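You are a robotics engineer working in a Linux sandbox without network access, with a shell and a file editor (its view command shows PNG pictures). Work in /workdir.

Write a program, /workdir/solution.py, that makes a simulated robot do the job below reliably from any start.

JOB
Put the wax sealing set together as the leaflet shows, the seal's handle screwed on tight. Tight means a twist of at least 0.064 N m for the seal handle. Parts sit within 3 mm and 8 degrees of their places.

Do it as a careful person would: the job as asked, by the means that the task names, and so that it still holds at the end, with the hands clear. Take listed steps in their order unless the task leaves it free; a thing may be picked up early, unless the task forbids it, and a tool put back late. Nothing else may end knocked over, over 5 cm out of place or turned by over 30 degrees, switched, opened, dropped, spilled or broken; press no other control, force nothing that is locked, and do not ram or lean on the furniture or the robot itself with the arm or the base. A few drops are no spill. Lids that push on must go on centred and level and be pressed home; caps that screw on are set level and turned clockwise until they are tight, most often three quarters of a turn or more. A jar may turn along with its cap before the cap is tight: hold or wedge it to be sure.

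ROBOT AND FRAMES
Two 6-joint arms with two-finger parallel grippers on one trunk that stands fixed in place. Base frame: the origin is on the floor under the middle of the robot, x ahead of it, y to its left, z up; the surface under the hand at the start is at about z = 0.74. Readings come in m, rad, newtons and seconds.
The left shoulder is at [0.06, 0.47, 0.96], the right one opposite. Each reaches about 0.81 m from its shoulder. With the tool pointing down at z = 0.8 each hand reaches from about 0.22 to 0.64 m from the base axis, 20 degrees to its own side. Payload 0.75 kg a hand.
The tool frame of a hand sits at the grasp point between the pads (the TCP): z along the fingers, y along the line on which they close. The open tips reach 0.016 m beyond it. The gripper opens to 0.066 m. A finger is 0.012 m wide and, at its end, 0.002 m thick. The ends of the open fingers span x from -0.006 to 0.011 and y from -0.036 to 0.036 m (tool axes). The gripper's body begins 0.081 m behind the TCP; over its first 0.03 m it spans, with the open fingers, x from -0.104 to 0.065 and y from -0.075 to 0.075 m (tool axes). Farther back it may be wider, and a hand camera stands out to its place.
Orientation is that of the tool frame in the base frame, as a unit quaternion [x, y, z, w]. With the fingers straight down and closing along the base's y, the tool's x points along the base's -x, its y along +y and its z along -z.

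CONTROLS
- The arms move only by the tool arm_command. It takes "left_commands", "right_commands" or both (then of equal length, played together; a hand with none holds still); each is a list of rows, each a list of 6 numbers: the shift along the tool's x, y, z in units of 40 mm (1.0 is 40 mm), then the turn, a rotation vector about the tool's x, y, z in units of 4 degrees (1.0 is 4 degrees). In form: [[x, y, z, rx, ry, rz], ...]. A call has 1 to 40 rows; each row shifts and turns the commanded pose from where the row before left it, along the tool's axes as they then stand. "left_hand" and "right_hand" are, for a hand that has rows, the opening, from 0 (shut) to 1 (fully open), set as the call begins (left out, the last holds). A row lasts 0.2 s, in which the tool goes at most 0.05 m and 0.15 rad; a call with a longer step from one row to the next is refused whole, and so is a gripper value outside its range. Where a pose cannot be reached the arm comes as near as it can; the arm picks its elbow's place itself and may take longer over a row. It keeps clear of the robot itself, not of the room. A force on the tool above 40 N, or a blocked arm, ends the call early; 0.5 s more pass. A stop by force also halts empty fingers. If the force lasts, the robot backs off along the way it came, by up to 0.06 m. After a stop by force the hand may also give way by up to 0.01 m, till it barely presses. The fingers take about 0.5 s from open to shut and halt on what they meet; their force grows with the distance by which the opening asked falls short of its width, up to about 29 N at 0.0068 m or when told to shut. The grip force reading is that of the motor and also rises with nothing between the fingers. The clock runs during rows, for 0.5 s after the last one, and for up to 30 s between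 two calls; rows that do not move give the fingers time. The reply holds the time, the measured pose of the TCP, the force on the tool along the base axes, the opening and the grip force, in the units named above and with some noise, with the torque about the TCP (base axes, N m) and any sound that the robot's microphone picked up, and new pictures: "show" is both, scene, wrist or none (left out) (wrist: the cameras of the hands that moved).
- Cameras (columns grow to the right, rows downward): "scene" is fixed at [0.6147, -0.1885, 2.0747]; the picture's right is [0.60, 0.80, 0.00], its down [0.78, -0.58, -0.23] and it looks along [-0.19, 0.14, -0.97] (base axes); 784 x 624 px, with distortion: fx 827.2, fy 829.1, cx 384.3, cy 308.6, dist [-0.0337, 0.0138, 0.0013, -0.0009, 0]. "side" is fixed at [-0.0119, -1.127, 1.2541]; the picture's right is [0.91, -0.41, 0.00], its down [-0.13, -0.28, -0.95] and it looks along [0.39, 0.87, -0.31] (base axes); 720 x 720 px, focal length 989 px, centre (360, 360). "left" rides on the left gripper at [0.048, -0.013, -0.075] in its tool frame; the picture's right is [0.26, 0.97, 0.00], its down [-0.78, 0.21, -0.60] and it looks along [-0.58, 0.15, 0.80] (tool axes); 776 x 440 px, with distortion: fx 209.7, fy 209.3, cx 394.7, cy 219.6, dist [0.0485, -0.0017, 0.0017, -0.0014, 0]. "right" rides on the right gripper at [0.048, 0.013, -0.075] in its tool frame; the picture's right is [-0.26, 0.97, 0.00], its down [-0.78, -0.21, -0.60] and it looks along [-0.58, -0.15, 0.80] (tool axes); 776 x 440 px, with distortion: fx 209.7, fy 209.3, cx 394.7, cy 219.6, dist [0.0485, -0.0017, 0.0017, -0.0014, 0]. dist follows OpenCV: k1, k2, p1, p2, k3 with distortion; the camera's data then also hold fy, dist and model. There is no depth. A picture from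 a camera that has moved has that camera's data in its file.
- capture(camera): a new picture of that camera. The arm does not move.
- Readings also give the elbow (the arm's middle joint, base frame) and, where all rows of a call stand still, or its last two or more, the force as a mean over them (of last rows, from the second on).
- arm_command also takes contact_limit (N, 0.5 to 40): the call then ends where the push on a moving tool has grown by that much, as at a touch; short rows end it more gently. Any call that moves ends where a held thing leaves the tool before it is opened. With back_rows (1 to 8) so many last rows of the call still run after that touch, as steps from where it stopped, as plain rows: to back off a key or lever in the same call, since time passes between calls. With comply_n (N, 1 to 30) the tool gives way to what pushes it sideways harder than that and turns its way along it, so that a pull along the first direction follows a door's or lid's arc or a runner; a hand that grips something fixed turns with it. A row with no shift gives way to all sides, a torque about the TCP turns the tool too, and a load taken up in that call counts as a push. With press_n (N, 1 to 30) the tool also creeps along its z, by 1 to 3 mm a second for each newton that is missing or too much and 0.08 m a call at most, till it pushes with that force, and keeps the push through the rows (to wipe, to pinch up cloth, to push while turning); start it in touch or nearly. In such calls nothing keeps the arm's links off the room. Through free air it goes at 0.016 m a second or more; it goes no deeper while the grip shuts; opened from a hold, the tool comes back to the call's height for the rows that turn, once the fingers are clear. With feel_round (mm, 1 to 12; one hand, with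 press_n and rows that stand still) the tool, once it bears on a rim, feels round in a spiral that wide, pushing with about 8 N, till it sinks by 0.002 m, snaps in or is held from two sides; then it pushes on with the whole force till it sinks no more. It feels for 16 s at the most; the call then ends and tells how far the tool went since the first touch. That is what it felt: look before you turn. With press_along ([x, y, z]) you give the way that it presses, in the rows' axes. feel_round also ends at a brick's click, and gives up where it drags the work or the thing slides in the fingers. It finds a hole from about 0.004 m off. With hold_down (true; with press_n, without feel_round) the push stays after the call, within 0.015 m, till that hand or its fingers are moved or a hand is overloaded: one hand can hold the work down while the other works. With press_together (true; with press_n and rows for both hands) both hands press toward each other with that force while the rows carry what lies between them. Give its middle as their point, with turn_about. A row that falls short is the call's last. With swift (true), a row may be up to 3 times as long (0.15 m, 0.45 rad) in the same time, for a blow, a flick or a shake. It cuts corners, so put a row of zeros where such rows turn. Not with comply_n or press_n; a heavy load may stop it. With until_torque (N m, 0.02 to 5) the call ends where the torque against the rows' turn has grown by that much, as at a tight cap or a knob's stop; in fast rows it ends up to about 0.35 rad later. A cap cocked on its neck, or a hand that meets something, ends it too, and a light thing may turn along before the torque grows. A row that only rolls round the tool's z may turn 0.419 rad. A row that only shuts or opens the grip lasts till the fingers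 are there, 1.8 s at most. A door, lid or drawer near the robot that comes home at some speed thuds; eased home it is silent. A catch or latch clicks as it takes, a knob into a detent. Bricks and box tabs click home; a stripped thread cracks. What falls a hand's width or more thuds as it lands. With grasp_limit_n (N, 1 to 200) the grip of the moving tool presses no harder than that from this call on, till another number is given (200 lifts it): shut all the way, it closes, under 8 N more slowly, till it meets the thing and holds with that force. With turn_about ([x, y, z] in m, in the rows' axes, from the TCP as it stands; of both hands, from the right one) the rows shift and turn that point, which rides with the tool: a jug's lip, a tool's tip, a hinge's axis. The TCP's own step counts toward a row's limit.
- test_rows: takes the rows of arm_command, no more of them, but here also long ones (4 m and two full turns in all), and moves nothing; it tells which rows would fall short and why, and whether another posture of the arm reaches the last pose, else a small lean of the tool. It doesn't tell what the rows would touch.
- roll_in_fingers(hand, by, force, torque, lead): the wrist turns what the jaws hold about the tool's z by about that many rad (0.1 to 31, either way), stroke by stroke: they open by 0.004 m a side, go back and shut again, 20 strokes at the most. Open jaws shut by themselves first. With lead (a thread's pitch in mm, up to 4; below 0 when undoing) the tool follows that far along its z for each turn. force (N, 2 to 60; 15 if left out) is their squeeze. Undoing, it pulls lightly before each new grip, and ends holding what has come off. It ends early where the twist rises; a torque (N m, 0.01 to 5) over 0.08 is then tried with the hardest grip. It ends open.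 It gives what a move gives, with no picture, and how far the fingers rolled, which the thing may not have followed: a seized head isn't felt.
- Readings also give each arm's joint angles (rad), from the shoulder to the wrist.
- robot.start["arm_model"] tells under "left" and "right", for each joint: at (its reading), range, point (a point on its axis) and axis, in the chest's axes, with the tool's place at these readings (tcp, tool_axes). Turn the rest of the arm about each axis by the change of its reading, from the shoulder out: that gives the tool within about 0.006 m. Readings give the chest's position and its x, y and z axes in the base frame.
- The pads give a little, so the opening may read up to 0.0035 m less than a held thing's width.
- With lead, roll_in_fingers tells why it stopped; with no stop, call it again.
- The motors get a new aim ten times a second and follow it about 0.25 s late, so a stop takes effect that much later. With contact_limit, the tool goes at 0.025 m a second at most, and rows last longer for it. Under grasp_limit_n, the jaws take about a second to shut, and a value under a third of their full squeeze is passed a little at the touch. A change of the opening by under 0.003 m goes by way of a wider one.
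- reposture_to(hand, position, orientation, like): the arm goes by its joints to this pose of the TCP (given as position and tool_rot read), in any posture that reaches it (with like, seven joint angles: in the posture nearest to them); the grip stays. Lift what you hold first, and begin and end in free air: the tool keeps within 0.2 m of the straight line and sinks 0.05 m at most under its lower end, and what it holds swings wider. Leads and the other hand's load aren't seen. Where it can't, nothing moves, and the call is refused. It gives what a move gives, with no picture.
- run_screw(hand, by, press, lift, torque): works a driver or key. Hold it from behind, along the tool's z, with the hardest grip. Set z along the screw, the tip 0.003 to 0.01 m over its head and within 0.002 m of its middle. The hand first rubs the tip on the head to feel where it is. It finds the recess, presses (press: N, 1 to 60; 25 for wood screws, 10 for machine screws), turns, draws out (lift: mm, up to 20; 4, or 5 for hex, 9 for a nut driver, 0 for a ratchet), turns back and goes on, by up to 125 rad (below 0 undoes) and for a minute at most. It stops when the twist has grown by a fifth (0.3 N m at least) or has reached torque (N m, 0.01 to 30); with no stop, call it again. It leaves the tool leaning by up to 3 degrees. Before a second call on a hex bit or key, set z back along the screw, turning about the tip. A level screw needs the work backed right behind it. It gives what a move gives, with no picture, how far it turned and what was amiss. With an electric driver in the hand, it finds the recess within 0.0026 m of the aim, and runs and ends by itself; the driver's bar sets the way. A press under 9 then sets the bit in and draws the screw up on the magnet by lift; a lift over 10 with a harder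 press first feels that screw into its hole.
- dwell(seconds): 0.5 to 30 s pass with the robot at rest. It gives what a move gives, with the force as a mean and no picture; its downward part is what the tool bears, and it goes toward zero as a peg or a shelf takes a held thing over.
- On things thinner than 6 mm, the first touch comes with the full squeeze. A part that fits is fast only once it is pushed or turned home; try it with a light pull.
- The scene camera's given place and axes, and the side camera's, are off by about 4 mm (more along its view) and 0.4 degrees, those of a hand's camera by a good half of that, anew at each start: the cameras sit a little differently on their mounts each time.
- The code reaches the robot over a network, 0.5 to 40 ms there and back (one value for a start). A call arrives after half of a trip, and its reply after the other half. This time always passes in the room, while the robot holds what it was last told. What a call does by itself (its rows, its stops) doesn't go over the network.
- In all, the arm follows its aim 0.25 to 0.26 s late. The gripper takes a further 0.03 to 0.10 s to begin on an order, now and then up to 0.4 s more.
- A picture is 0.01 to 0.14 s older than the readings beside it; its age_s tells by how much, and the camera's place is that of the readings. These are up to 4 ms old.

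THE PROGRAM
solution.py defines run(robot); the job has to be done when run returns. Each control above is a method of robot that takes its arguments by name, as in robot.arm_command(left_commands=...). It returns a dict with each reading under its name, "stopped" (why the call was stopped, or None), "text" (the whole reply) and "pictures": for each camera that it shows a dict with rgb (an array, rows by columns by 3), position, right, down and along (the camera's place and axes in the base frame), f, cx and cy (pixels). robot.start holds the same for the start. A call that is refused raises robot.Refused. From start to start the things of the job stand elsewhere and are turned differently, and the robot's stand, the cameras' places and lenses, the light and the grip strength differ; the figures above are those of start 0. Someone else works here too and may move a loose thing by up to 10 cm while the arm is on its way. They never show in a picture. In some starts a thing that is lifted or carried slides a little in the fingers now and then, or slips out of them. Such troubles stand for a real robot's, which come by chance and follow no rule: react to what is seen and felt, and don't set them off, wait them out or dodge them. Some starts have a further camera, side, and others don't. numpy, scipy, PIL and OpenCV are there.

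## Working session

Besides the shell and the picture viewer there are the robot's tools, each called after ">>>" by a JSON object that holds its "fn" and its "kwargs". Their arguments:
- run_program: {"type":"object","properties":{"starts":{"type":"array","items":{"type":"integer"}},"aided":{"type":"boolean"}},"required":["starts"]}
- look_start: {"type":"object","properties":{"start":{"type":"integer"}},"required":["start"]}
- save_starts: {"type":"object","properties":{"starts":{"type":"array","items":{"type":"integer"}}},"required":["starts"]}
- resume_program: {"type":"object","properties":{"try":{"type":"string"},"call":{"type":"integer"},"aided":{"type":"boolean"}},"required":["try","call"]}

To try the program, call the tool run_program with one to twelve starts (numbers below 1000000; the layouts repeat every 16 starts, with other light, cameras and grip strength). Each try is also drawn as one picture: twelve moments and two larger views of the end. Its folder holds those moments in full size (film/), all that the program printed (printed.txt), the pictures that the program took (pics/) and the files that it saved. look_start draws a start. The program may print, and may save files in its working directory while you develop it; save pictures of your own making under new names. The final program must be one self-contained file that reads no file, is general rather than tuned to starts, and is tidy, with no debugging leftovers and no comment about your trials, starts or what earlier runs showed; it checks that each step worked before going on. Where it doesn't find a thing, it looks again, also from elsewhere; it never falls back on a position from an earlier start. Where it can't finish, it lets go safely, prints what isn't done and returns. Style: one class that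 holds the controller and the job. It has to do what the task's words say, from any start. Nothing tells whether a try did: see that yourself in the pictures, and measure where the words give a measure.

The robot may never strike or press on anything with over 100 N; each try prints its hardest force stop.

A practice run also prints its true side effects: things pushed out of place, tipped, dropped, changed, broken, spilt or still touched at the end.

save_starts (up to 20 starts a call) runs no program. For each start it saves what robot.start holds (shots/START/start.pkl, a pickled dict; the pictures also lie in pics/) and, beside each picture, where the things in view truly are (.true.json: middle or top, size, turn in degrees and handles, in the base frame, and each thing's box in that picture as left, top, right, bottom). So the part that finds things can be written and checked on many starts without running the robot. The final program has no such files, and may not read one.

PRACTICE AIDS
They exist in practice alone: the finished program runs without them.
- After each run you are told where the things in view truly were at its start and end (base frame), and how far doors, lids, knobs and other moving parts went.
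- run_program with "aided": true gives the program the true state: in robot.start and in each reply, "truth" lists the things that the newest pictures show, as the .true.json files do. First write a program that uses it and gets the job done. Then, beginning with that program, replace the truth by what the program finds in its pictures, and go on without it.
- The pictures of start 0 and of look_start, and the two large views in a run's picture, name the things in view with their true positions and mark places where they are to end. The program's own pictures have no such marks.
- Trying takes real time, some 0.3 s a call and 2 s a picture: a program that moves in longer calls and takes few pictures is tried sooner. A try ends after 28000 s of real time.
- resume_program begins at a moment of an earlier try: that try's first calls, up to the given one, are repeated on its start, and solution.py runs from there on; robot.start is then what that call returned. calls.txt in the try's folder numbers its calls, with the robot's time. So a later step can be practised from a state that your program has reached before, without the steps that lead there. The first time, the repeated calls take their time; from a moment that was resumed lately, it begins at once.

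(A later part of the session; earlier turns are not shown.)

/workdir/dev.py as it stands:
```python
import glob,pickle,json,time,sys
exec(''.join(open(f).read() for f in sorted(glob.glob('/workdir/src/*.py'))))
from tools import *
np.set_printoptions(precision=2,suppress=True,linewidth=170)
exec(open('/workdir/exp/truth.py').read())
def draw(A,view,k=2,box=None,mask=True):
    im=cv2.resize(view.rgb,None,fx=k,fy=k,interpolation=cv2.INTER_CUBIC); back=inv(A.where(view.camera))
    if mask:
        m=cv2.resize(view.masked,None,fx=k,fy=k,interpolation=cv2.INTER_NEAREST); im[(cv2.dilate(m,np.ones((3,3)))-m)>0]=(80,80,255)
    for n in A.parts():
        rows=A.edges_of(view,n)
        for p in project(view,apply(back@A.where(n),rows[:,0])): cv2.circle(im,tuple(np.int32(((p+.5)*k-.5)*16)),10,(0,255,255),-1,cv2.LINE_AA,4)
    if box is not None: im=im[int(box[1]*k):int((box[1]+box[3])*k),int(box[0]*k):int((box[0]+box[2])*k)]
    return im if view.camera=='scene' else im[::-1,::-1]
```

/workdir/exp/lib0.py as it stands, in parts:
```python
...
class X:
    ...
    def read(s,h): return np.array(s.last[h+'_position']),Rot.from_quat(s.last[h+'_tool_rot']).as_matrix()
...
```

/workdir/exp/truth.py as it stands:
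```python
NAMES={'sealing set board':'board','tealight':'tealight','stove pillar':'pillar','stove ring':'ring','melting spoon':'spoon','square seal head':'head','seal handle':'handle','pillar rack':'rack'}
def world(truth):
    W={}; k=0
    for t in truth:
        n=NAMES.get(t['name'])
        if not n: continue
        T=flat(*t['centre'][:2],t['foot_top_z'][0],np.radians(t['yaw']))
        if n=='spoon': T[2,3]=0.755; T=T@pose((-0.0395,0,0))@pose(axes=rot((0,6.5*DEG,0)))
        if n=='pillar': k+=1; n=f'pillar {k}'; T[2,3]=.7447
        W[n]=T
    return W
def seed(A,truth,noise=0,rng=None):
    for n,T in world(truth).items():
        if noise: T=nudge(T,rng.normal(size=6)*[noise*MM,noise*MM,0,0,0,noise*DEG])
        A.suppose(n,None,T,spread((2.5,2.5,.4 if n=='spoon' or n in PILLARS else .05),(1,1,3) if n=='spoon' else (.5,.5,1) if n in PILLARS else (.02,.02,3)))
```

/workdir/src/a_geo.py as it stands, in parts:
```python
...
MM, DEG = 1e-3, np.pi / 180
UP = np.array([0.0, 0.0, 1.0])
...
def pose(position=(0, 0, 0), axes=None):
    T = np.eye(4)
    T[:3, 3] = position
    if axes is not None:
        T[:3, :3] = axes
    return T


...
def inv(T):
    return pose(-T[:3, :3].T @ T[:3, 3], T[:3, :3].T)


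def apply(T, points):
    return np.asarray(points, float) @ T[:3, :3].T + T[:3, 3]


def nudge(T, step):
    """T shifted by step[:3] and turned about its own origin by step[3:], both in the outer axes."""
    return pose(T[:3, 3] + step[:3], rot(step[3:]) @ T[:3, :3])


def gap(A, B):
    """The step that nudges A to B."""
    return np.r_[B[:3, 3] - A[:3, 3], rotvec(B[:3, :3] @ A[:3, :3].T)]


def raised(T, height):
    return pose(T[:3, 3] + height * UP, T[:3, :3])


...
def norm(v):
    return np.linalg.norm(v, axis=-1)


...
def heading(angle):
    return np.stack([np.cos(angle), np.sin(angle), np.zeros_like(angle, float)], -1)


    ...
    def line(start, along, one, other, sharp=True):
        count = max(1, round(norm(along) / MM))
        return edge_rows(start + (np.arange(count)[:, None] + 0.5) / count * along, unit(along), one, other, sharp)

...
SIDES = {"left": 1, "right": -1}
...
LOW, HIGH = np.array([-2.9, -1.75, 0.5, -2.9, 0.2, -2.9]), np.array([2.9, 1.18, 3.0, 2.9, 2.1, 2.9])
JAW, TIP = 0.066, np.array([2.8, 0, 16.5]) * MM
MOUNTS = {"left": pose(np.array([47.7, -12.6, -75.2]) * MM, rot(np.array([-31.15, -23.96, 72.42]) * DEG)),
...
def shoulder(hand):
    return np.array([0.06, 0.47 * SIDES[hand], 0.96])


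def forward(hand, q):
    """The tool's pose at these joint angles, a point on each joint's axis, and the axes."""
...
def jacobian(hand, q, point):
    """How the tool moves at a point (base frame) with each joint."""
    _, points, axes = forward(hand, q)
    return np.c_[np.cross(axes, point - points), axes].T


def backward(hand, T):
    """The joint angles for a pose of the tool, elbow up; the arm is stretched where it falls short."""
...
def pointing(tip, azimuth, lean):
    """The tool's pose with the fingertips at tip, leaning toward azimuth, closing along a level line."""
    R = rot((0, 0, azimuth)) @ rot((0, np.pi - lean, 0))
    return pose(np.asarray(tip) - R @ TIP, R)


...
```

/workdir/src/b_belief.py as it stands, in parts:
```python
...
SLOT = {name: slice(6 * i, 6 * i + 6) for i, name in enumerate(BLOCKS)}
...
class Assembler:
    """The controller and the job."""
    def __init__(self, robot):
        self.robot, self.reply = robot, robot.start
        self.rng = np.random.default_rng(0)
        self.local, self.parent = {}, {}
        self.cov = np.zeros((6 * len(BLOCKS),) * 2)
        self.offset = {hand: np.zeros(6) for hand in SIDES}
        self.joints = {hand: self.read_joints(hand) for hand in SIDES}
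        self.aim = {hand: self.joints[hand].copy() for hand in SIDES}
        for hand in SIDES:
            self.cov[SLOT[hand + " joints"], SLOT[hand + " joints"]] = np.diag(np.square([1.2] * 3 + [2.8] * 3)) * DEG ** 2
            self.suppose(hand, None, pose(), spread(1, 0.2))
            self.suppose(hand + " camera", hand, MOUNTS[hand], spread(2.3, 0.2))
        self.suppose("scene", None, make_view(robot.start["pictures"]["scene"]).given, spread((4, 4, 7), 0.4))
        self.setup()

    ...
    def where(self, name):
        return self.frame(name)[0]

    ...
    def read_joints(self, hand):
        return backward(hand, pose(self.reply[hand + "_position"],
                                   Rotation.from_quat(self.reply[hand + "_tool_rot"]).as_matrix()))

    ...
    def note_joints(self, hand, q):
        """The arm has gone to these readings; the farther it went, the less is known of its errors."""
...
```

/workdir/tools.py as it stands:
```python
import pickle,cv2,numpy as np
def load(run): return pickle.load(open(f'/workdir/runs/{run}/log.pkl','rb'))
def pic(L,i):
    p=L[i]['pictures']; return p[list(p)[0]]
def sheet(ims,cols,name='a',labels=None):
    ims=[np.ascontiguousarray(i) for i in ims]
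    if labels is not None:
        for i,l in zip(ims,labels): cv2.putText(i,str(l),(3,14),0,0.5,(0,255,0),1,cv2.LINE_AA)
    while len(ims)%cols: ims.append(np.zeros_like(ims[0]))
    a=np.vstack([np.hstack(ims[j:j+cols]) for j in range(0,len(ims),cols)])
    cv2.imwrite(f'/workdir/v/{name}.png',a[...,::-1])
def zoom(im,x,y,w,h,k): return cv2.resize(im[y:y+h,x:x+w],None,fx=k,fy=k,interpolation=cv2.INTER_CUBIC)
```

>>> {"fn": "run_program", "kwargs": {"starts": [1,2], "aided": true}}

```text
start 1: the program ran to its end; ended at 147 s after 159 calls; force stops 0; side effects: none; picture: runs/006_start1/film.png
truly, at the start (base frame, m): sealing set board middle [0.516, -0.025, 0.747], turned -90.0 degrees; tealight middle [0.474, 0.135, 0.747], turned -58.0 degrees; stove pillar middle [0.384, 0.191, 0.773], turned -81.0 degrees; stove pillar middle [0.391, 0.146, 0.773], turned -81.0 degrees; stove pillar middle [0.398, 0.1, 0.773], turned -81.0 degrees; stove ring middle [0.525, -0.198, 0.745], turned -72.0 degrees; melting spoon middle [0.358, -0.158, 0.748], turned -80.0 degrees; square seal head middle [0.429, -0.224, 0.75], turned 173.0 degrees; seal handle middle [0.33, -0.021, 0.773], turned 37.0 degrees; pillar rack middle [0.394, 0.123, 0.746], turned -81.0 degrees; daisy washi roll middle [0.379, -0.454, 0.747], turned -90.0 degrees; maple washi roll middle [0.306, -0.454, 0.755], turned -90.0 degrees; letter-m type block middle [0.426, 0.33, 0.752], turned -87.0 degrees; starry washi roll middle [0.452, -0.454, 0.747], turned -90.0 degrees; sealing set leaflet middle [0.695, -0.025, 0.873], turned -90.0 degrees; letter-u type block middle [0.511, 0.335, 0.752], turned -94.0 degrees
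truly, at the end (base frame, m): sealing set board middle [0.516, -0.025, 0.747], turned -90.0 degrees; tealight middle [0.474, 0.135, 0.747], turned -58.0 degrees; stove pillar middle [0.384, 0.191, 0.773], turned -81.0 degrees; stove pillar middle [0.391, 0.146, 0.773], turned -81.0 degrees; stove pillar middle [0.398, 0.1, 0.773], turned -81.0 degrees; stove ring middle [0.525, -0.198, 0.745], turned -72.0 degrees; melting spoon middle [0.358, -0.158, 0.748], turned -80.0 degrees; square seal head middle [0.429, -0.224, 0.75], turned 173.0 degrees; seal handle middle [0.33, -0.021, 0.773], turned 37.0 degrees; pillar rack middle [0.394, 0.123, 0.746], turned -81.0 degrees; sealing set leaflet middle [0.695, -0.025, 0.873], turned -90.0 degrees; letter-u type block middle [0.511, 0.335, 0.752], turned -94.0 degrees; letter-m type block middle [0.426, 0.33, 0.752], turned -87.0 degrees; starry washi roll middle [0.452, -0.454, 0.747], turned -90.0 degrees; daisy washi roll middle [0.379, -0.454, 0.747], turned -90.0 degrees; maple washi roll middle [0.306, -0.454, 0.755], turned -90.0 degrees
0.003 left hand would fall short: row 1 (row 1: the arm is stretched; short by 0.005 m and 0.0 rad; no clear posture reaches the last pose from here; it does with the tool turned by [-0.14, -0.209, 0.0] rad
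0.006 left hand would fall short: row 1 (row 1: the arm is stretched; short by 0.008 m and 0.0 rad; no clear posture reaches the last pose from here; it does with the tool turned by [-0.14, -0.209, 0.0] rad
0.009 left hand would fall short: row 1 (row 1: the arm is stretched; short by 0.011 m and 0.0 rad; no clear posture reaches the last pose from here; it does with the tool turned by [0.105, -0.506, 0.017] r
0.012 left hand would fall short: row 1 (row 1: the arm is stretched; short by 0.014 m and 0.0 rad; no clear posture reaches the last pose from here; it does with the tool turned by [0.105, -0.506, 0.017] r
0.015 left hand would fall short: row 1 (row 1: the arm is stretched; short by 0.017 m and 0.0 rad; no clear posture reaches the last pose from here; it does with the tool turned by [0.105, -0.506, 0.017] r
[0.5453, 0.1364, 0.8864] [0.296, 0.955, 0.0, -0.007] [-3.4, 2.0, -1.4]

start 2: the program ran to its end; ended at 144 s after 159 calls; force stops 0; side effects: none; picture: runs/006_start2/film.png
truly, at the start (base frame, m): sealing set board middle [0.509, -0.031, 0.747], turned -87.0 degrees; tealight middle [0.523, 0.11, 0.747], turned 34.0 degrees; stove pillar middle [0.341, 0.156, 0.773], turned -90.0 degrees; stove pillar middle [0.342, 0.11, 0.773], turned -90.0 degrees; stove pillar middle [0.342, 0.064, 0.773], turned -90.0 degrees; stove ring middle [0.524, -0.198, 0.745], turned -144.0 degrees; melting spoon middle [0.382, -0.176, 0.748], turned -110.0 degrees; square seal head middle [0.384, -0.067, 0.75], turned -164.0 degrees; seal handle middle [0.483, 0.187, 0.773], turned 101.0 degrees; letter-m type block middle [0.426, 0.33, 0.752], turned -87.0 degrees; letter-u type block middle [0.511, 0.335, 0.752], turned -94.0 degrees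; letter-t type block middle [0.411, 0.41, 0.752], turned -85.0 degrees; pillar rack middle [0.342, 0.087, 0.746], turned -90.0 degrees; letter-w type block middle [0.376, 0.483, 0.752], turned -86.0 degrees; type holder middle [0.516, 0.505, 0.753], turned -90.0 degrees; letter-v type block middle [0.431, 0.545, 0.752], turned -95.0 degrees
truly, at the end (base frame, m): sealing set board middle [0.509, -0.031, 0.747], turned -87.0 degrees; tealight middle [0.523, 0.11, 0.747], turned 34.0 degrees; stove pillar middle [0.341, 0.156, 0.773], turned -90.0 degrees; stove pillar middle [0.342, 0.11, 0.773], turned -90.0 degrees; stove pillar middle [0.342, 0.064, 0.773], turned -90.0 degrees; stove ring middle [0.524, -0.198, 0.745], turned -144.0 degrees; melting spoon middle [0.382, -0.176, 0.748], turned -110.0 degrees; square seal head middle [0.384, -0.067, 0.75], turned -164.0 degrees; seal handle middle [0.483, 0.187, 0.773], turned 101.0 degrees; sealing set leaflet middle [0.695, -0.025, 0.873], turned -90.0 degrees; letter-u type block middle [0.511, 0.335, 0.752], turned -94.0 degrees; pillar rack middle [0.342, 0.087, 0.746], turned -90.0 degrees; letter-m type block middle [0.426, 0.33, 0.752], turned -87.0 degrees; starry washi roll middle [0.452, -0.454, 0.747], turned -90.0 degrees; daisy washi roll middle [0.379, -0.454, 0.747], turned -90.0 degrees; maple washi roll middle [0.306, -0.454, 0.755], turned -90.0 degrees
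0.003 left hand would fall short: row 1 (row 1: the arm is stretched; short by 0.005 m and 0.0 rad; no clear posture reaches the last pose from here; it does with the tool turned by [-0.14, -0.209, 0.0] rad
0.006 left hand would fall short: row 1 (row 1: the arm is stretched; short by 0.008 m and 0.0 rad; no clear posture reaches the last pose from here; it does with the tool turned by [-0.14, -0.209, 0.0] rad
0.009 left hand would fall short: row 1 (row 1: the arm is stretched; short by 0.011 m and 0.0 rad; no clear posture reaches the last pose from here; it does with the tool turned by [0.105, -0.506, 0.0] rad
0.012 left hand would fall short: row 1 (row 1: the arm is stretched; short by 0.014 m and 0.0 rad; no clear posture reaches the last pose from here; it does with the tool turned by [0.105, -0.506, 0.0] rad
0.015 left hand would fall short: row 1 (row 1: the arm is stretched; short by 0.017 m and 0.0 rad; no clear posture reaches the last pose from here; it does with the tool turned by [0.105, -0.506, 0.0] rad
[0.5462, 0.1364, 0.8885] [0.295, 0.956, -0.001, -0.004] [1.4, -1.5, -0.1]
```

```bash
cd /workdir; export OMP_NUM_THREADS=1 OPENBLAS_NUM_THREADS=1; cat > t3.py <<'E'
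from dev import *
W,H=250,200; ims=[]
for run,h in(('006_start1','left'),('006_start2','right')):
  L=[d for d in load(run) if d[1]==h]
  for D in(.68,.55,.45):
    R=[d for d in L if d[0]==f'ramp{D}']; Q=[d for d in L if d[0]==f'rnd{D}']; base=np.mean([R[6][2],R[20][2]],0)
    for j in range(6):
        im=np.full((H,W,3),255,np.uint8); amp=[.008,.034,.018,.018,.014,.014][j]*1.4
        p=lambda d:(int(W/2+(d[2][j]-base[j])/amp*W/2),int(H/2-(d[3][j]-base[j])/amp*H/2))
        cv2.line(im,(0,H),(W,0),(200,200,200)); cv2.rectangle(im,(0,0),(W-1,H-1),(0,0,0))
        for a,b in zip(R,R[1:]): cv2.line(im,p(a),p(b),(0,0,255),1,cv2.LINE_AA); cv2.circle(im,p(b),2,(0,0,255),-1)
        for d in Q: cv2.circle(im,p(d),3,(255,0,0),1)
        cv2.putText(im,f'{h} {D} j{j+1} +-{amp*1e3:.0f}',(3,14),0,.45,(0,0,0)); ims.append(im)
sheet(ims,6)
L=[d for d in load('006_start1') if d[1]=='left']
for d in L[:5]: print(d[0],(d[2]-d[3])*1e3,d[4]['time'])
E
python t3.py
```

```text
big [ -1.37   9.71  -0.95  -0.68 -13.57   1.8 ] 5.7
wait [ -1.22   9.78  -1.85  -0.19 -10.44   2.49] 7.5
ramp0.68 [  1.6    8.63   7.68  -2.19 -10.73   9.67] 8.2
ramp0.68 [  1.59   2.82  14.     1.11 -17.11   6.19] 8.9
ramp0.68 [  2.33   5.57  15.28   3.9  -11.71   7.73] 9.7
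```

View /workdir/v/a.png

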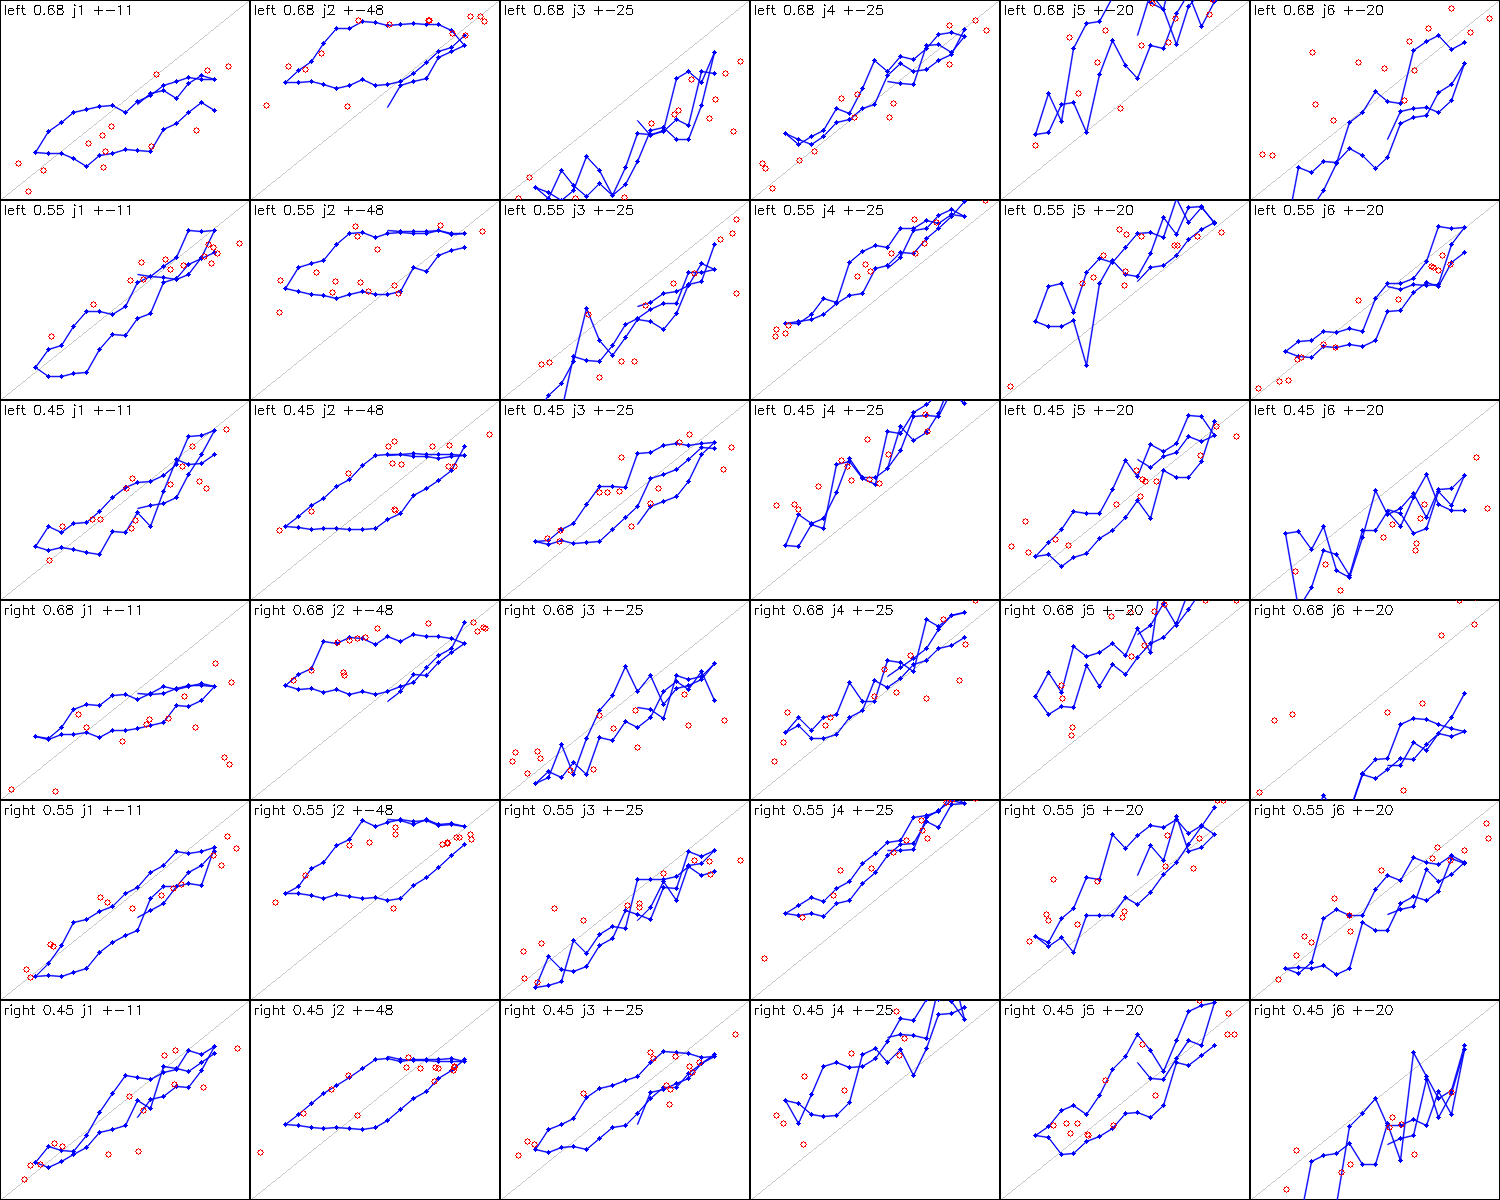

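```bash
cd /workdir; export OMP_NUM_THREADS=1 OPENBLAS_NUM_THREADS=1; sed -i "s/^  L=\[d for d in load(run) if d\[1\]==h\]/  L=[(d[0],d[1],d[2],np.delete(d[4][h+'_joint angles'],2),d[4],d[3]) for d in load(run) if d[1]==h]; print(np.mean([d[3]-d[5] for d in L],0)*1e3,np.std([d[3]-d[5] for d in L],0)*1e3)/" t3.py; cat >> t3.py <<'E'
for d in L[:22]: print((d[2]-L[0][2])*1e3,(np.delete(d[4]['left_joint angles'],2)-L[0][2])*1e3,d[4]['left_position'],d[4]['left_tool_rot'])
E
python t3.py
```

```text
[ 0.07  0.31 -0.72  0.07  1.36 -0.64] [0.73 1.3  2.32 1.36 1.91 1.62]
[ 0.04  0.33 -0.79 -0.04  1.34 -0.69] [0.65 1.12 1.93 1.37 1.7  1.64]
big [ -1.37   9.71  -0.95  -0.68 -13.57   1.8 ] 5.7
wait [ -1.22   9.78  -1.85  -0.19 -10.44   2.49] 7.5
ramp0.68 [  1.6    8.63   7.68  -2.19 -10.73   9.67] 8.2
ramp0.68 [  1.59   2.82  14.     1.11 -17.11   6.19] 8.9
ramp0.68 [  2.33   5.57  15.28   3.9  -11.71   7.73] 9.7
[0. 0. 0. 0. 0. 0.] [ 1.87 -9.29  1.56  2.   13.74 -3.  ] [0.5743, 0.0371, 0.9005] [0.332, 0.908, -0.088, 0.241]
[0. 0. 0. 0. 0. 0.] [-0.13 -8.29 -0.44  2.   13.74 -5.  ] [0.5747, 0.037, 0.9005] [0.332, 0.907, -0.088, 0.242]
[1.14 4.86 2.57 2.57 2.   2.  ] [-0.13 -6.29 -0.44  2.   10.74 -5.  ] [0.5754, 0.0369, 0.899] [0.333, 0.907, -0.089, 0.241]
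[2.29 9.71 5.14 5.14 4.   4.  ] [-0.13  7.71 -9.44  5.   20.74 -3.  ] [0.5739, 0.0373, 0.8925] [0.332, 0.91, -0.087, 0.234]
[ 3.43 14.57  7.71  7.71  6.    6.  ] [ 1.87  9.71 -9.44  5.   20.74 -3.  ] [0.5739, 0.037, 0.8909] [0.332, 0.91, -0.087, 0.234]
[ 4.57 19.43 10.29 10.29  8.    8.  ] [-0.13  9.71  4.56 12.   11.74  0.  ] [0.5721, 0.0372, 0.8857] [0.33, 0.911, -0.09, 0.229]
[ 5.71 24.29 12.86 12.86 10.   10.  ] [ 1.87 21.71  4.56 12.   20.74 -2.  ] [0.5694, 0.0379, 0.8774] [0.332, 0.913, -0.087, 0.22]
[ 6.86 29.14 15.43 15.43 12.   12.  ] [ 1.87 23.71  2.56 12.   22.74  0.  ] [0.5691, 0.0378, 0.8764] [0.332, 0.914, -0.086, 0.219]
[ 8. 34. 18. 18. 14. 14.] [ 1.87 26.71 11.56 17.   20.74  5.  ] [0.5677, 0.0385, 0.8716] [0.328, 0.916, -0.087, 0.214]
[ 6.86 29.14 15.43 15.43 12.   12.  ] [ 1.87 31.71 -0.44 17.   32.74  2.  ] [0.5675, 0.0384, 0.8711] [0.33, 0.916, -0.086, 0.211]
[ 5.71 24.29 12.86 12.86 10.   10.  ] [  1.87  37.71 -12.44  17.    39.74   0.  ] [0.5681, 0.0378, 0.8721] [0.331, 0.916, -0.086, 0.212]
[ 4.57 19.43 10.29 10.29  8.    8.  ] [  1.87  37.71 -12.44  14.    32.74  -3.  ] [0.5697, 0.0377, 0.8727] [0.333, 0.914, -0.085, 0.216]
[ 3.43 14.57  7.71  7.71  6.    6.  ] [ 1.87 37.71 -7.44 10.   18.74 -3.  ] [0.5712, 0.0374, 0.8721] [0.333, 0.913, -0.085, 0.22]
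[2.29 9.71 5.14 5.14 4.   4.  ] [-0.13 37.71 -9.44 10.   20.74 -3.  ] [0.5716, 0.0379, 0.8726] [0.333, 0.913, -0.085, 0.22]
[1.14 4.86 2.57 2.57 2.   2.  ] [ -0.13  37.71 -18.44   7.    27.74 -12.  ] [0.5728, 0.0383, 0.8756] [0.336, 0.911, -0.083, 0.222]
[0. 0. 0. 0. 0. 0.] [ -0.13  37.71 -21.44   7.    22.74 -12.  ] [0.5742, 0.0376, 0.8771] [0.336, 0.911, -0.085, 0.225]
[-1.14 -4.86 -2.57 -2.57 -2.   -2.  ] [ -0.13  35.71 -21.44   3.    18.74 -10.  ] [0.5753, 0.0375, 0.8782] [0.336, 0.91, -0.083, 0.228]
[-2.29 -9.71 -5.14 -5.14 -4.   -4.  ] [ -2.13  35.71 -23.44  -3.    17.74 -12.  ] [0.5764, 0.0381, 0.8794] [0.336, 0.909, -0.081, 0.231]
[ -3.43 -14.57  -7.71  -7.71  -6.    -6.  ] [ -2.13  33.71 -23.44  -3.    15.74 -12.  ] [0.577, 0.0376, 0.881] [0.337, 0.909, -0.082, 0.233]
[ -4.57 -19.43 -10.29 -10.29  -8.    -8.  ] [ -2.13  28.71 -23.44  -9.    11.74 -12.  ] [0.5784, 0.0379, 0.8852] [0.337, 0.907, -0.081, 0.238]
[ -5.71 -24.29 -12.86 -12.86 -10.   -10.  ] [ -2.13  16.71 -16.44 -10.    -5.26 -14.  ] [0.5808, 0.0372, 0.8907] [0.337, 0.905, -0.083, 0.247]
[ -6.86 -29.14 -15.43 -15.43 -12.   -12.  ] [ -3.13  14.71 -28.44 -10.     4.74 -14.  ] [0.582, 0.0375, 0.8961] [0.336, 0.904, -0.083, 0.25]
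```

View /workdir/v/a.png

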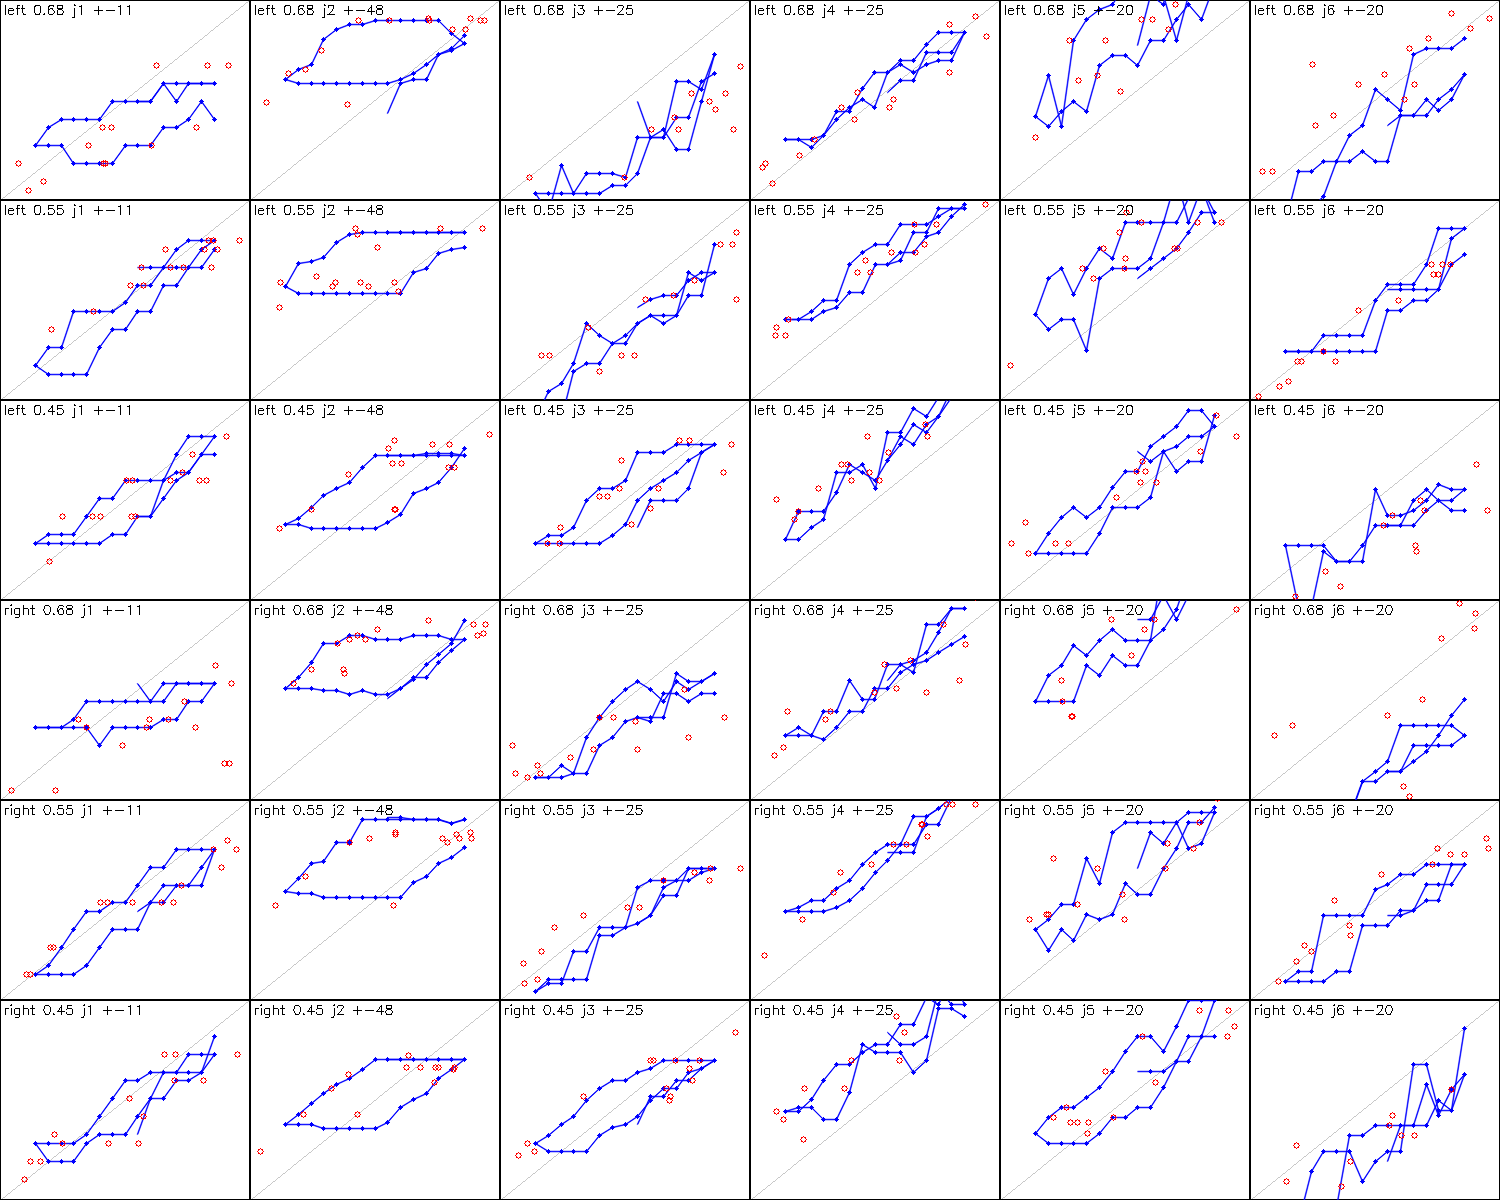

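```bash
cd /workdir; cat > src/c_move.py <<'E'

    # -------------------------------------------------------------- moving

    def send(self, hand, aims, still=0, **options):
        """Plays joint aims as rows; gives False if the robot stopped the call."""
        rows, T = [], forward(hand, self.aim[hand])[0]
        for q in aims:
            U = forward(hand, q)[0]
            step = gap(T, U)
            count = int(max(norm(step[:3]) / 0.045, norm(step[3:]) / 0.14)) + 1
            for _ in range(count):
                rows.append((np.r_[step[:3] @ T[:3, :3] / 0.04, step[3:] @ T[:3, :3] / (4 * DEG)] / count).tolist())
                T = nudge(T, step / count)
            self.aim[hand] = q
        rows += [[0.0] * 6] * still
        for start in range(0, len(rows), 40):
            self.take_reply(self.robot.arm_command(**{hand + "_commands": rows[start:start + 40]}, **options))
            if self.reply["stopped"]:
                self.anchor(hand)
                return False
        return True

    def take_reply(self, reply):
        self.reply = reply
        for hand in SIDES:
            self.note_joints(hand, self.read_joints(hand))

    def anchor(self, hand):
        """After a stop the commanded pose is unknown: commands the pose where the arm stands."""
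        self.aim[hand] = self.joints[hand] + self.lag[hand]
        T = forward(hand, self.aim[hand])[0]
        self.take_reply(self.robot.reposture_to(hand=hand, position=T[:3, 3].tolist(),
                                                orientation=Rotation.from_matrix(T[:3, :3]).as_quat().tolist()))

    def follow(self, hand, path, still=0, free=True, **options):
        """Goes through these joint readings, leading each joint by its friction; learns the lag in free air."""
        aims, last = [], self.joints[hand]
        for q in path:
            self.way[hand] = np.where(np.abs(q - last) > 2e-4, np.sign(q - last), self.way[hand])
            aims.append(q + self.lag[hand] + FRICTION * self.way[hand])
            last = q
        done = self.send(hand, aims, still, **options)
        if done and free:
            self.lag[hand] = np.clip(self.lag[hand] + 0.8 * (last - self.joints[hand]), SAG - 0.03, SAG + 0.03)
        return done

    def readings_for(self, hand, T):
        """What the joints read when the tool truly is at T."""
        return backward(hand, T @ inv(self.local[hand])) - self.offset[hand]

    def glide(self, hand, goal, pace=0.015, **options):
        """Takes the tool along a straight line, by pace a row."""
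        T = self.where(hand)
        step = gap(T, goal)
        count = int(max(norm(step[:3]), 0.2 * norm(step[3:])) / pace) + 1
        shares = np.arange(1, count + 1) / count
        return self.follow(hand, [self.readings_for(hand, nudge(T, step * share)) for share in shares], **options)

    def miss(self, hand, goal, point):
        """The step that takes a point of the tool to where it is with the tool at goal."""
        return gap(self.where(hand) @ pose(point), goal @ pose(point))

    def settle(self, hand, goal, point=TIP, across=0.4, height=1.2, turn=0.7):
        """Creeps until a point of the tool is within these bounds (mm, degrees) of its place at goal."""
        weights = 1 / np.array([across * MM] * 2 + [height * MM] + [turn * DEG] * 3)
        for _ in range(10):
            miss = self.miss(hand, goal, point) * weights
            if max(norm(miss[:2]), abs(miss[2]), norm(miss[3:])) < 1:
                return True
            q = self.joints[hand]
            J = jacobian(hand, q + self.offset[hand], apply(self.where(hand), point)) * weights[:, None]
            loose = np.ones(6, bool)
            for _ in range(2):
                K = J * loose
                step = np.linalg.solve(K.T @ K + np.eye(6) / 0.012 ** 2, K.T @ miss)
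                loose &= step * self.way[hand] > -0.15 * FRICTION
                loose |= step * self.way[hand] < -0.15 * FRICTION - 1e9
                loose = (step * self.way[hand] > 0) | (np.abs(step) > 0.15 * FRICTION)
            if not self.follow(hand, [q + step]):
                break
        return False
E
python - <<'E'
s=open('/workdir/src/c_move.py').read()
a=s.index("            loose = np.ones(6, bool)"); b=s.index("            if not self.follow(hand, [q + step])")
s=s[:a]+'''            step = np.linalg.solve(J.T @ J + np.eye(6) / 0.02 ** 2, J.T @ miss)
            J *= (step * self.way[hand] > 0) | (np.abs(step) > 0.12 * FRICTION)
            step = np.linalg.solve(J.T @ J + np.eye(6) / 0.02 ** 2, J.T @ miss)
'''+s[b:]
open('/workdir/src/c_move.py','w').write(s)
s=open('/workdir/src/a_geo.py').read()
s=s.replace('JAW, TIP =','''SAG, FRICTION = np.array([0, -12, 3, 0, -4, 0]) * 1e-3, np.array([1.5, 15, 2.5, 1, 1.5, 1.5]) * 1e-3
JAW, TIP =''')
open('/workdir/src/a_geo.py','w').write(s)
s=open('/workdir/src/b_belief.py').read()
s=s.replace('''        for hand in SIDES:
            self.cov[SLOT[hand + " joints"], SLOT''','''        self.lag = {hand: SAG.copy() for hand in SIDES}
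        self.way = {hand: np.zeros(6) for hand in SIDES}
        for hand in SIDES:
            self.cov[SLOT[hand + " joints"], SLOT''')
open('/workdir/src/b_belief.py','w').write(s)
E
cat > exp/e4.py <<'E'

import pickle
Assembler.setup=lambda s:None
def run(robot):
    A=Assembler(robot); log=[]; rng=np.random.default_rng(0); P=np.array([.003,0,.05]); f=A.follow; cur=[]
    def follow(h,path,**k):
        r=f(h,path,**k); cur.append((A.miss(h,goal,P),A.way[h].copy(),A.lag[h].copy(),path[-1]-A.joints[h])); return r
    A.follow=follow
    for h,s in SIDES.items():
      for D,lean,az in((.68,32,35),(.57,0,25),(.47,20,35)):
        base=pointing(shoulder(h)*[1,1,0]+D*heading(-s*np.radians(az))+.88*UP,-s*np.radians(az),lean*DEG)
        goal=raised(base,.03); A.glide(h,goal,.03,still=1)
        for k,z in enumerate((.01,.004,.004,.0,.015,.004,0)):
            cur=[]; goal=nudge(raised(base,z),np.r_[rng.normal(size=2)*.001,0,0,0,0]); A.glide(h,goal,.005); ok=A.settle(h,goal,P); log.append((h,D,z,ok,cur))
      goal=pointing((.26,.45*s,1),0,0); cur=[]; A.glide(h,goal,.03)
    pickle.dump(log,open('log.pkl','wb'))
E
cat src/*.py exp/e4.py > solution.py
cat > t4.py <<'E'
from dev import *
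np.set_printoptions(precision=1)
for run in sys.argv[1:]:
    L=load(run); print(run,'calls',[len(d[4]) if d[3] else -1 for d in L])
    print('first miss rms',np.sqrt(np.mean([d[4][0][0]**2 for d in L],0))*1e3)
for d in L[:21]: print(d[:3],' '.join(str(c[0][:3]*1e3) for c in d[4][:7]))
E
```

```text
(no output)
```

>>> {"fn": "run_program", "kwargs": {"starts": [2], "aided": true}}

```text
start 2: the program ran to its end; ended at 253 s after 307 calls; force stops 0; side effects: none; picture: runs/007_start2/film.png
truly, at the start (base frame, m): sealing set board middle [0.509, -0.031, 0.747], turned -87.0 degrees; tealight middle [0.523, 0.11, 0.747], turned 34.0 degrees; stove pillar middle [0.341, 0.156, 0.773], turned -90.0 degrees; stove pillar middle [0.342, 0.11, 0.773], turned -90.0 degrees; stove pillar middle [0.342, 0.064, 0.773], turned -90.0 degrees; stove ring middle [0.524, -0.198, 0.745], turned -144.0 degrees; melting spoon middle [0.382, -0.176, 0.748], turned -110.0 degrees; square seal head middle [0.384, -0.067, 0.75], turned -164.0 degrees; seal handle middle [0.483, 0.187, 0.773], turned 101.0 degrees; letter-m type block middle [0.426, 0.33, 0.752], turned -87.0 degrees; letter-u type block middle [0.511, 0.335, 0.752], turned -94.0 degrees; letter-t type block middle [0.411, 0.41, 0.752], turned -85.0 degrees; pillar rack middle [0.342, 0.087, 0.746], turned -90.0 degrees; letter-w type block middle [0.376, 0.483, 0.752], turned -86.0 degrees; type holder middle [0.516, 0.505, 0.753], turned -90.0 degrees; letter-v type block middle [0.431, 0.545, 0.752], turned -95.0 degrees
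truly, at the end (base frame, m): sealing set board middle [0.509, -0.031, 0.747], turned -87.0 degrees; tealight middle [0.523, 0.11, 0.747], turned 34.0 degrees; stove pillar middle [0.341, 0.156, 0.773], turned -90.0 degrees; stove pillar middle [0.342, 0.11, 0.773], turned -90.0 degrees; stove pillar middle [0.342, 0.064, 0.773], turned -90.0 degrees; stove ring middle [0.524, -0.198, 0.745], turned -144.0 degrees; melting spoon middle [0.382, -0.176, 0.748], turned -110.0 degrees; square seal head middle [0.384, -0.067, 0.75], turned -164.0 degrees; seal handle middle [0.483, 0.187, 0.773], turned 101.0 degrees; maple washi roll middle [0.306, -0.454, 0.755], turned -90.0 degrees; spotted washi roll middle [0.306, -0.527, 0.747], turned -90.0 degrees; letter-w type block middle [0.376, 0.483, 0.752], turned -86.0 degrees; daisy washi roll middle [0.379, -0.454, 0.747], turned -90.0 degrees; locking wedge middle [0.361, 0.55, 0.75], turned -10.0 degrees; maple washi roll middle [0.379, -0.527, 0.747], turned -90.0 degrees; letter-t type block middle [0.411, 0.41, 0.752], turned -85.0 degrees
```

```bash
cd /workdir; export OMP_NUM_THREADS=1; python t4.py 007_start2
```

```text
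007_start2 calls [-1, -1, -1, 5, 6, -1, 10, 4, 9, -1, 5, -1, 3, 11, 5, 9, 3, 1, 3, 4, 7, -1, 3, -1, 2, 2, 7, 6, 5, 8, 4, -1, -1, 3, -1, 7, 9, 2, -1, 8, 8, -1]
first miss rms [1.  1.  4.  4.1 5.8 2.2]
('left', 0.68, 0.01) [-1.   0.6 -3.6] [-0.7  0.3 -0.6] [-0.6 -0.8  1.6] [ 1.8 -1.1  3. ] [ 0.4 -0.8  0.8] [-0.2  1.  -0.6] [-0.1  0.8  0.1]
('left', 0.68, 0.004) [-0.4  0.6 -4.4] [-0.2  0.8 -1.9] [ 0.1 -1.   1.5] [-0.1 -1.1  0.8] [-0.4  1.5 -1.4] [ 0.1  0.7 -0.1] [ 0.5 -0.   0.3]
('left', 0.68, 0.004) [-0.4  1.2  3.2] [0.1 1.1 3.8] [0.6 0.7 0.8] [ 1.4 -1.   1.2] [-0.1 -0.9 -0.3] [-1.1 -0.  -2.6] [ 0.4  0.2 -0.3]
('left', 0.68, 0.0) [ 0.7  0.9 -5.2] [-1.1  0.2 -3.8] [ 0.  -0.5  0.1] [ 0.2 -0.4  1.5] [-0.2 -0.3  1.2]
('left', 0.68, 0.015) [ 0.6 -0.9  8. ] [ 0.3 -0.7  5. ] [ 0.1 -0.1 -3.4] [-0.3  1.4 -4.4] [-0.8  1.8 -4.3] [-0.   0.3 -0.6]
('left', 0.68, 0.004) [-0.  -0.4 -2.5] [ 0.9 -0.4  1.3] [-0.9  0.4  0.3] [ 0.5 -0.3  3.1] [ 0.5 -0.1  3.5] [ 0.5 -0.2  3.3] [ 0.2 -1.6  2.8]
('left', 0.68, 0) [-1.  -0.2 -2.2] [-0.   0.7 -0.8] [ 1.2 -0.3  3. ] [ 1.1 -0.7  2.2] [ 0.4 -0.2  1.3] [-1.2  0.6 -2.2] [ 0.6  0.7 -0.3]
('left', 0.57, 0.01) [ 0.8 -1.3  5. ] [0.1 0.4 0.7] [0.  0.7 0.2] [ 0.3 -0.1 -0.1]
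('left', 0.57, 0.004) [-0.9  0.7 -2.4] [-0.4 -0.3 -3.2] [-0.7 -0.2 -3.1] [0.5 0.3 2.3] [ 0.9 -0.1 -0.3] [-0.4  0.5  1.5] [ 0.6 -0.2  3.4]
('left', 0.57, 0.004) [ 0.4  1.4 -1.6] [-0.2  0.9 -0.8] [ 0.  -0.9 -2.7] [-0.8 -0.4  0.6] [ 0.5 -1.3  0.8] [0.6 0.  2.5] [-1.2  0.9 -0.7]
('left', 0.57, 0.0) [-1.  -0.8 -0.7] [ 1.  -0.6  3.1] [-0.1  0.4 -0.7] [ 0.2  1.  -0.9] [-0.3  0.1 -0.7]
('left', 0.57, 0.015) [-0.3 -1.8  2.5] [-0.6  0.1 -2.7] [-0.4  0.4 -2.7] [-0.7  0.4 -0.6] [ 1.6 -0.6  3.7] [-0.9  0.6 -1.8] [ 1.4 -0.6  6.8]
('left', 0.57, 0.004) [-0.2 -0.  -1.8] [ 0.  -0.1 -1.4] [-0.3 -0.1 -1.2]
('left', 0.57, 0) [-1.1  0.2 -2. ] [ 0.9 -0.4  4.2] [ 0.9 -0.4  3.8] [1.  0.8 1.6] [-0.  -0.7  0.3] [-0.4 -0.8 -0.3] [ 0.1  0.7 -0.7]
('left', 0.47, 0.01) [ 0.2  0.6 -3.9] [-0.2  0.8 -0.7] [-0.   0.7 -0. ] [-0.4  0.   0.2] [-0.2 -0.1  0.4]
('left', 0.47, 0.004) [ 0.1 -1.2 -0.9] [0.8 0.1 0.3] [ 1.1 -0.   1.9] [-0.3 -0.2  1.4] [-0.4  0.7 -0. ] [ 0.6 -0.2  0.3] [ 0.3 -0.9  0.1]
('left', 0.47, 0.004) [0.7 0.5 0. ] [ 0.6  0.5 -0.1] [-0.1 -0.   0.4]
('left', 0.47, 0.0) [ 0.   0.2 -1. ]
('left', 0.47, 0.015) [-0.9 -1.7  3.6] [-0.2 -0.4  0.1] [-0.2  0.1 -1.2]
('left', 0.47, 0.004) [-0.3  1.7 -3.4] [0.3 0.5 0.3] [-0.2 -0.4  0.6] [ 0.1 -0.   0.6]
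('left', 0.47, 0) [-0.8 -0.7 -1. ] [-1.2 -0.2 -0.9] [-0.6  0.6 -0.7] [1.1 0.9 0.7] [-0.2 -1.4  0.6] [0.8 0.4 0.5] [0.4 0.  0.2]
```

```bash
cd /workdir; cat > exp/e5.py <<'E'

import pickle
Assembler.setup=lambda s:None
def run(robot):
    A=Assembler(robot); log=[]; h='left'
    base=backward(h,pointing(shoulder(h)*[1,1,0]+.66*heading(-.6)+.88*UP,-.6,30*DEG))
    A.send(h,np.linspace(A.aim[h],base,20),3)
    for mode in('rows','rep'):
        for j,amp in((0,.008),(1,.04),(2,.018),(4,.018),(5,.018)):
            for u in np.r_[np.arange(1,7),np.arange(5,-7,-1),np.arange(-5,1)]/6:
                q=base+np.eye(6)[j]*amp*u
                if mode=='rows': A.send(h,[q])
                else:
                    T=forward(h,q)[0]; A.take_reply(robot.reposture_to(hand=h,position=T[:3,3].tolist(),orientation=Rotation.from_matrix(T[:3,:3]).as_quat().tolist())); A.aim[h]=q
                log.append((mode,j,q-base,np.delete(A.reply['left_joint angles'],2)-base,A.reply['time'],A.reply['left_position'],A.reply['left_contact_force']))
    print(A.reply['text'][:300])
    pickle.dump(log,open('log.pkl','wb'))
E
cat src/*.py exp/e5.py > solution.py
cat > t5.py <<'E'
from dev import *
L=load(sys.argv[1]); W,H=1500,150; ims=[]
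for j in range(6):
    im=np.full((H,W,3),255,np.uint8); s=[.01,.05,.03,.02,.03,.02][j]
    for k,c in((2,(255,0,0)),(3,(0,0,255))):
        cv2.polylines(im,[np.int32([(i*W/len(L),H/2-d[k][j]/s*H/2) for i,d in enumerate(L)])],False,c,1,cv2.LINE_AA)
    for i in range(0,len(L),24): cv2.line(im,(i*W//len(L),0),(i*W//len(L),H),(180,180,180))
    cv2.putText(im,f'j{j+1} +-{s*1e3:.0f}',(3,14),0,.45,(0,0,0)); im[-1]=0; ims.append(im)
sheet(ims,1); print(np.diff([d[4] for d in L])[-30:])
E
```

```text
(no output)
```

>>> {"fn": "run_program", "kwargs": {"starts": [2], "aided": true}}

```text
start 2: the program ran to its end; ended at 180 s after 241 calls; force stops 0; side effects: none; picture: runs/008_start2/film.png
truly, at the start (base frame, m): sealing set board middle [0.509, -0.031, 0.747], turned -87.0 degrees; tealight middle [0.523, 0.11, 0.747], turned 34.0 degrees; stove pillar middle [0.341, 0.156, 0.773], turned -90.0 degrees; stove pillar middle [0.342, 0.11, 0.773], turned -90.0 degrees; stove pillar middle [0.342, 0.064, 0.773], turned -90.0 degrees; stove ring middle [0.524, -0.198, 0.745], turned -144.0 degrees; melting spoon middle [0.382, -0.176, 0.748], turned -110.0 degrees; square seal head middle [0.384, -0.067, 0.75], turned -164.0 degrees; seal handle middle [0.483, 0.187, 0.773], turned 101.0 degrees; letter-m type block middle [0.426, 0.33, 0.752], turned -87.0 degrees; letter-u type block middle [0.511, 0.335, 0.752], turned -94.0 degrees; letter-t type block middle [0.411, 0.41, 0.752], turned -85.0 degrees; pillar rack middle [0.342, 0.087, 0.746], turned -90.0 degrees; letter-w type block middle [0.376, 0.483, 0.752], turned -86.0 degrees; type holder middle [0.516, 0.505, 0.753], turned -90.0 degrees; letter-v type block middle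 [0.431, 0.545, 0.752], turned -95.0 degrees
truly, at the end (base frame, m): sealing set board middle [0.509, -0.031, 0.747], turned -87.0 degrees; tealight middle [0.523, 0.11, 0.747], turned 34.0 degrees; stove pillar middle [0.341, 0.156, 0.773], turned -90.0 degrees; stove pillar middle [0.342, 0.11, 0.773], turned -90.0 degrees; stove pillar middle [0.342, 0.064, 0.773], turned -90.0 degrees; stove ring middle [0.524, -0.198, 0.745], turned -144.0 degrees; melting spoon middle [0.382, -0.176, 0.748], turned -110.0 degrees; square seal head middle [0.384, -0.067, 0.75], turned -164.0 degrees; seal handle middle [0.483, 0.187, 0.773], turned 101.0 degrees; sealing set leaflet middle [0.695, -0.025, 0.873], turned -90.0 degrees; letter-u type block middle [0.511, 0.335, 0.752], turned -94.0 degrees; pillar rack middle [0.342, 0.087, 0.746], turned -90.0 degrees; letter-m type block middle [0.426, 0.33, 0.752], turned -87.0 degrees; letter-t type block middle [0.411, 0.41, 0.752], turned -85.0 degrees; type leaflet middle [0.695, 0.505, 0.873], turned -90.0 degrees; type holder middle [0.516, 0.505, 0.753], turned -90.0 degrees
time: 179.6
left_position: [0.5976, 0.1027, 0.8801]
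left_tool_rot: [0.287, 0.926, -0.071, 0.236]
left_contact_force: [5.6, -3.3, 1.1]
left_ft_torque: [0.12, 0.21, -0.02]
left_grip_width: 0.0659
left_grasp_force: 0.1
left_joint angles: [0.6, 0.834, 0.0, 0.942, -0.003, 0.869, 0.0]
left_elbow: [0.2745,
```

```bash
cd /workdir; export OMP_NUM_THREADS=1; python t5.py 008_start2
```

```text
[0.7 0.7 0.7 0.8 0.7 0.7 0.7 0.7 0.8 0.7 0.7 0.7 0.7 0.8 0.7 0.7 0.7 0.7 0.8 0.7 0.7 0.7 0.7 0.8 0.7 0.7 0.7 0.7 0.7 0.8]
```

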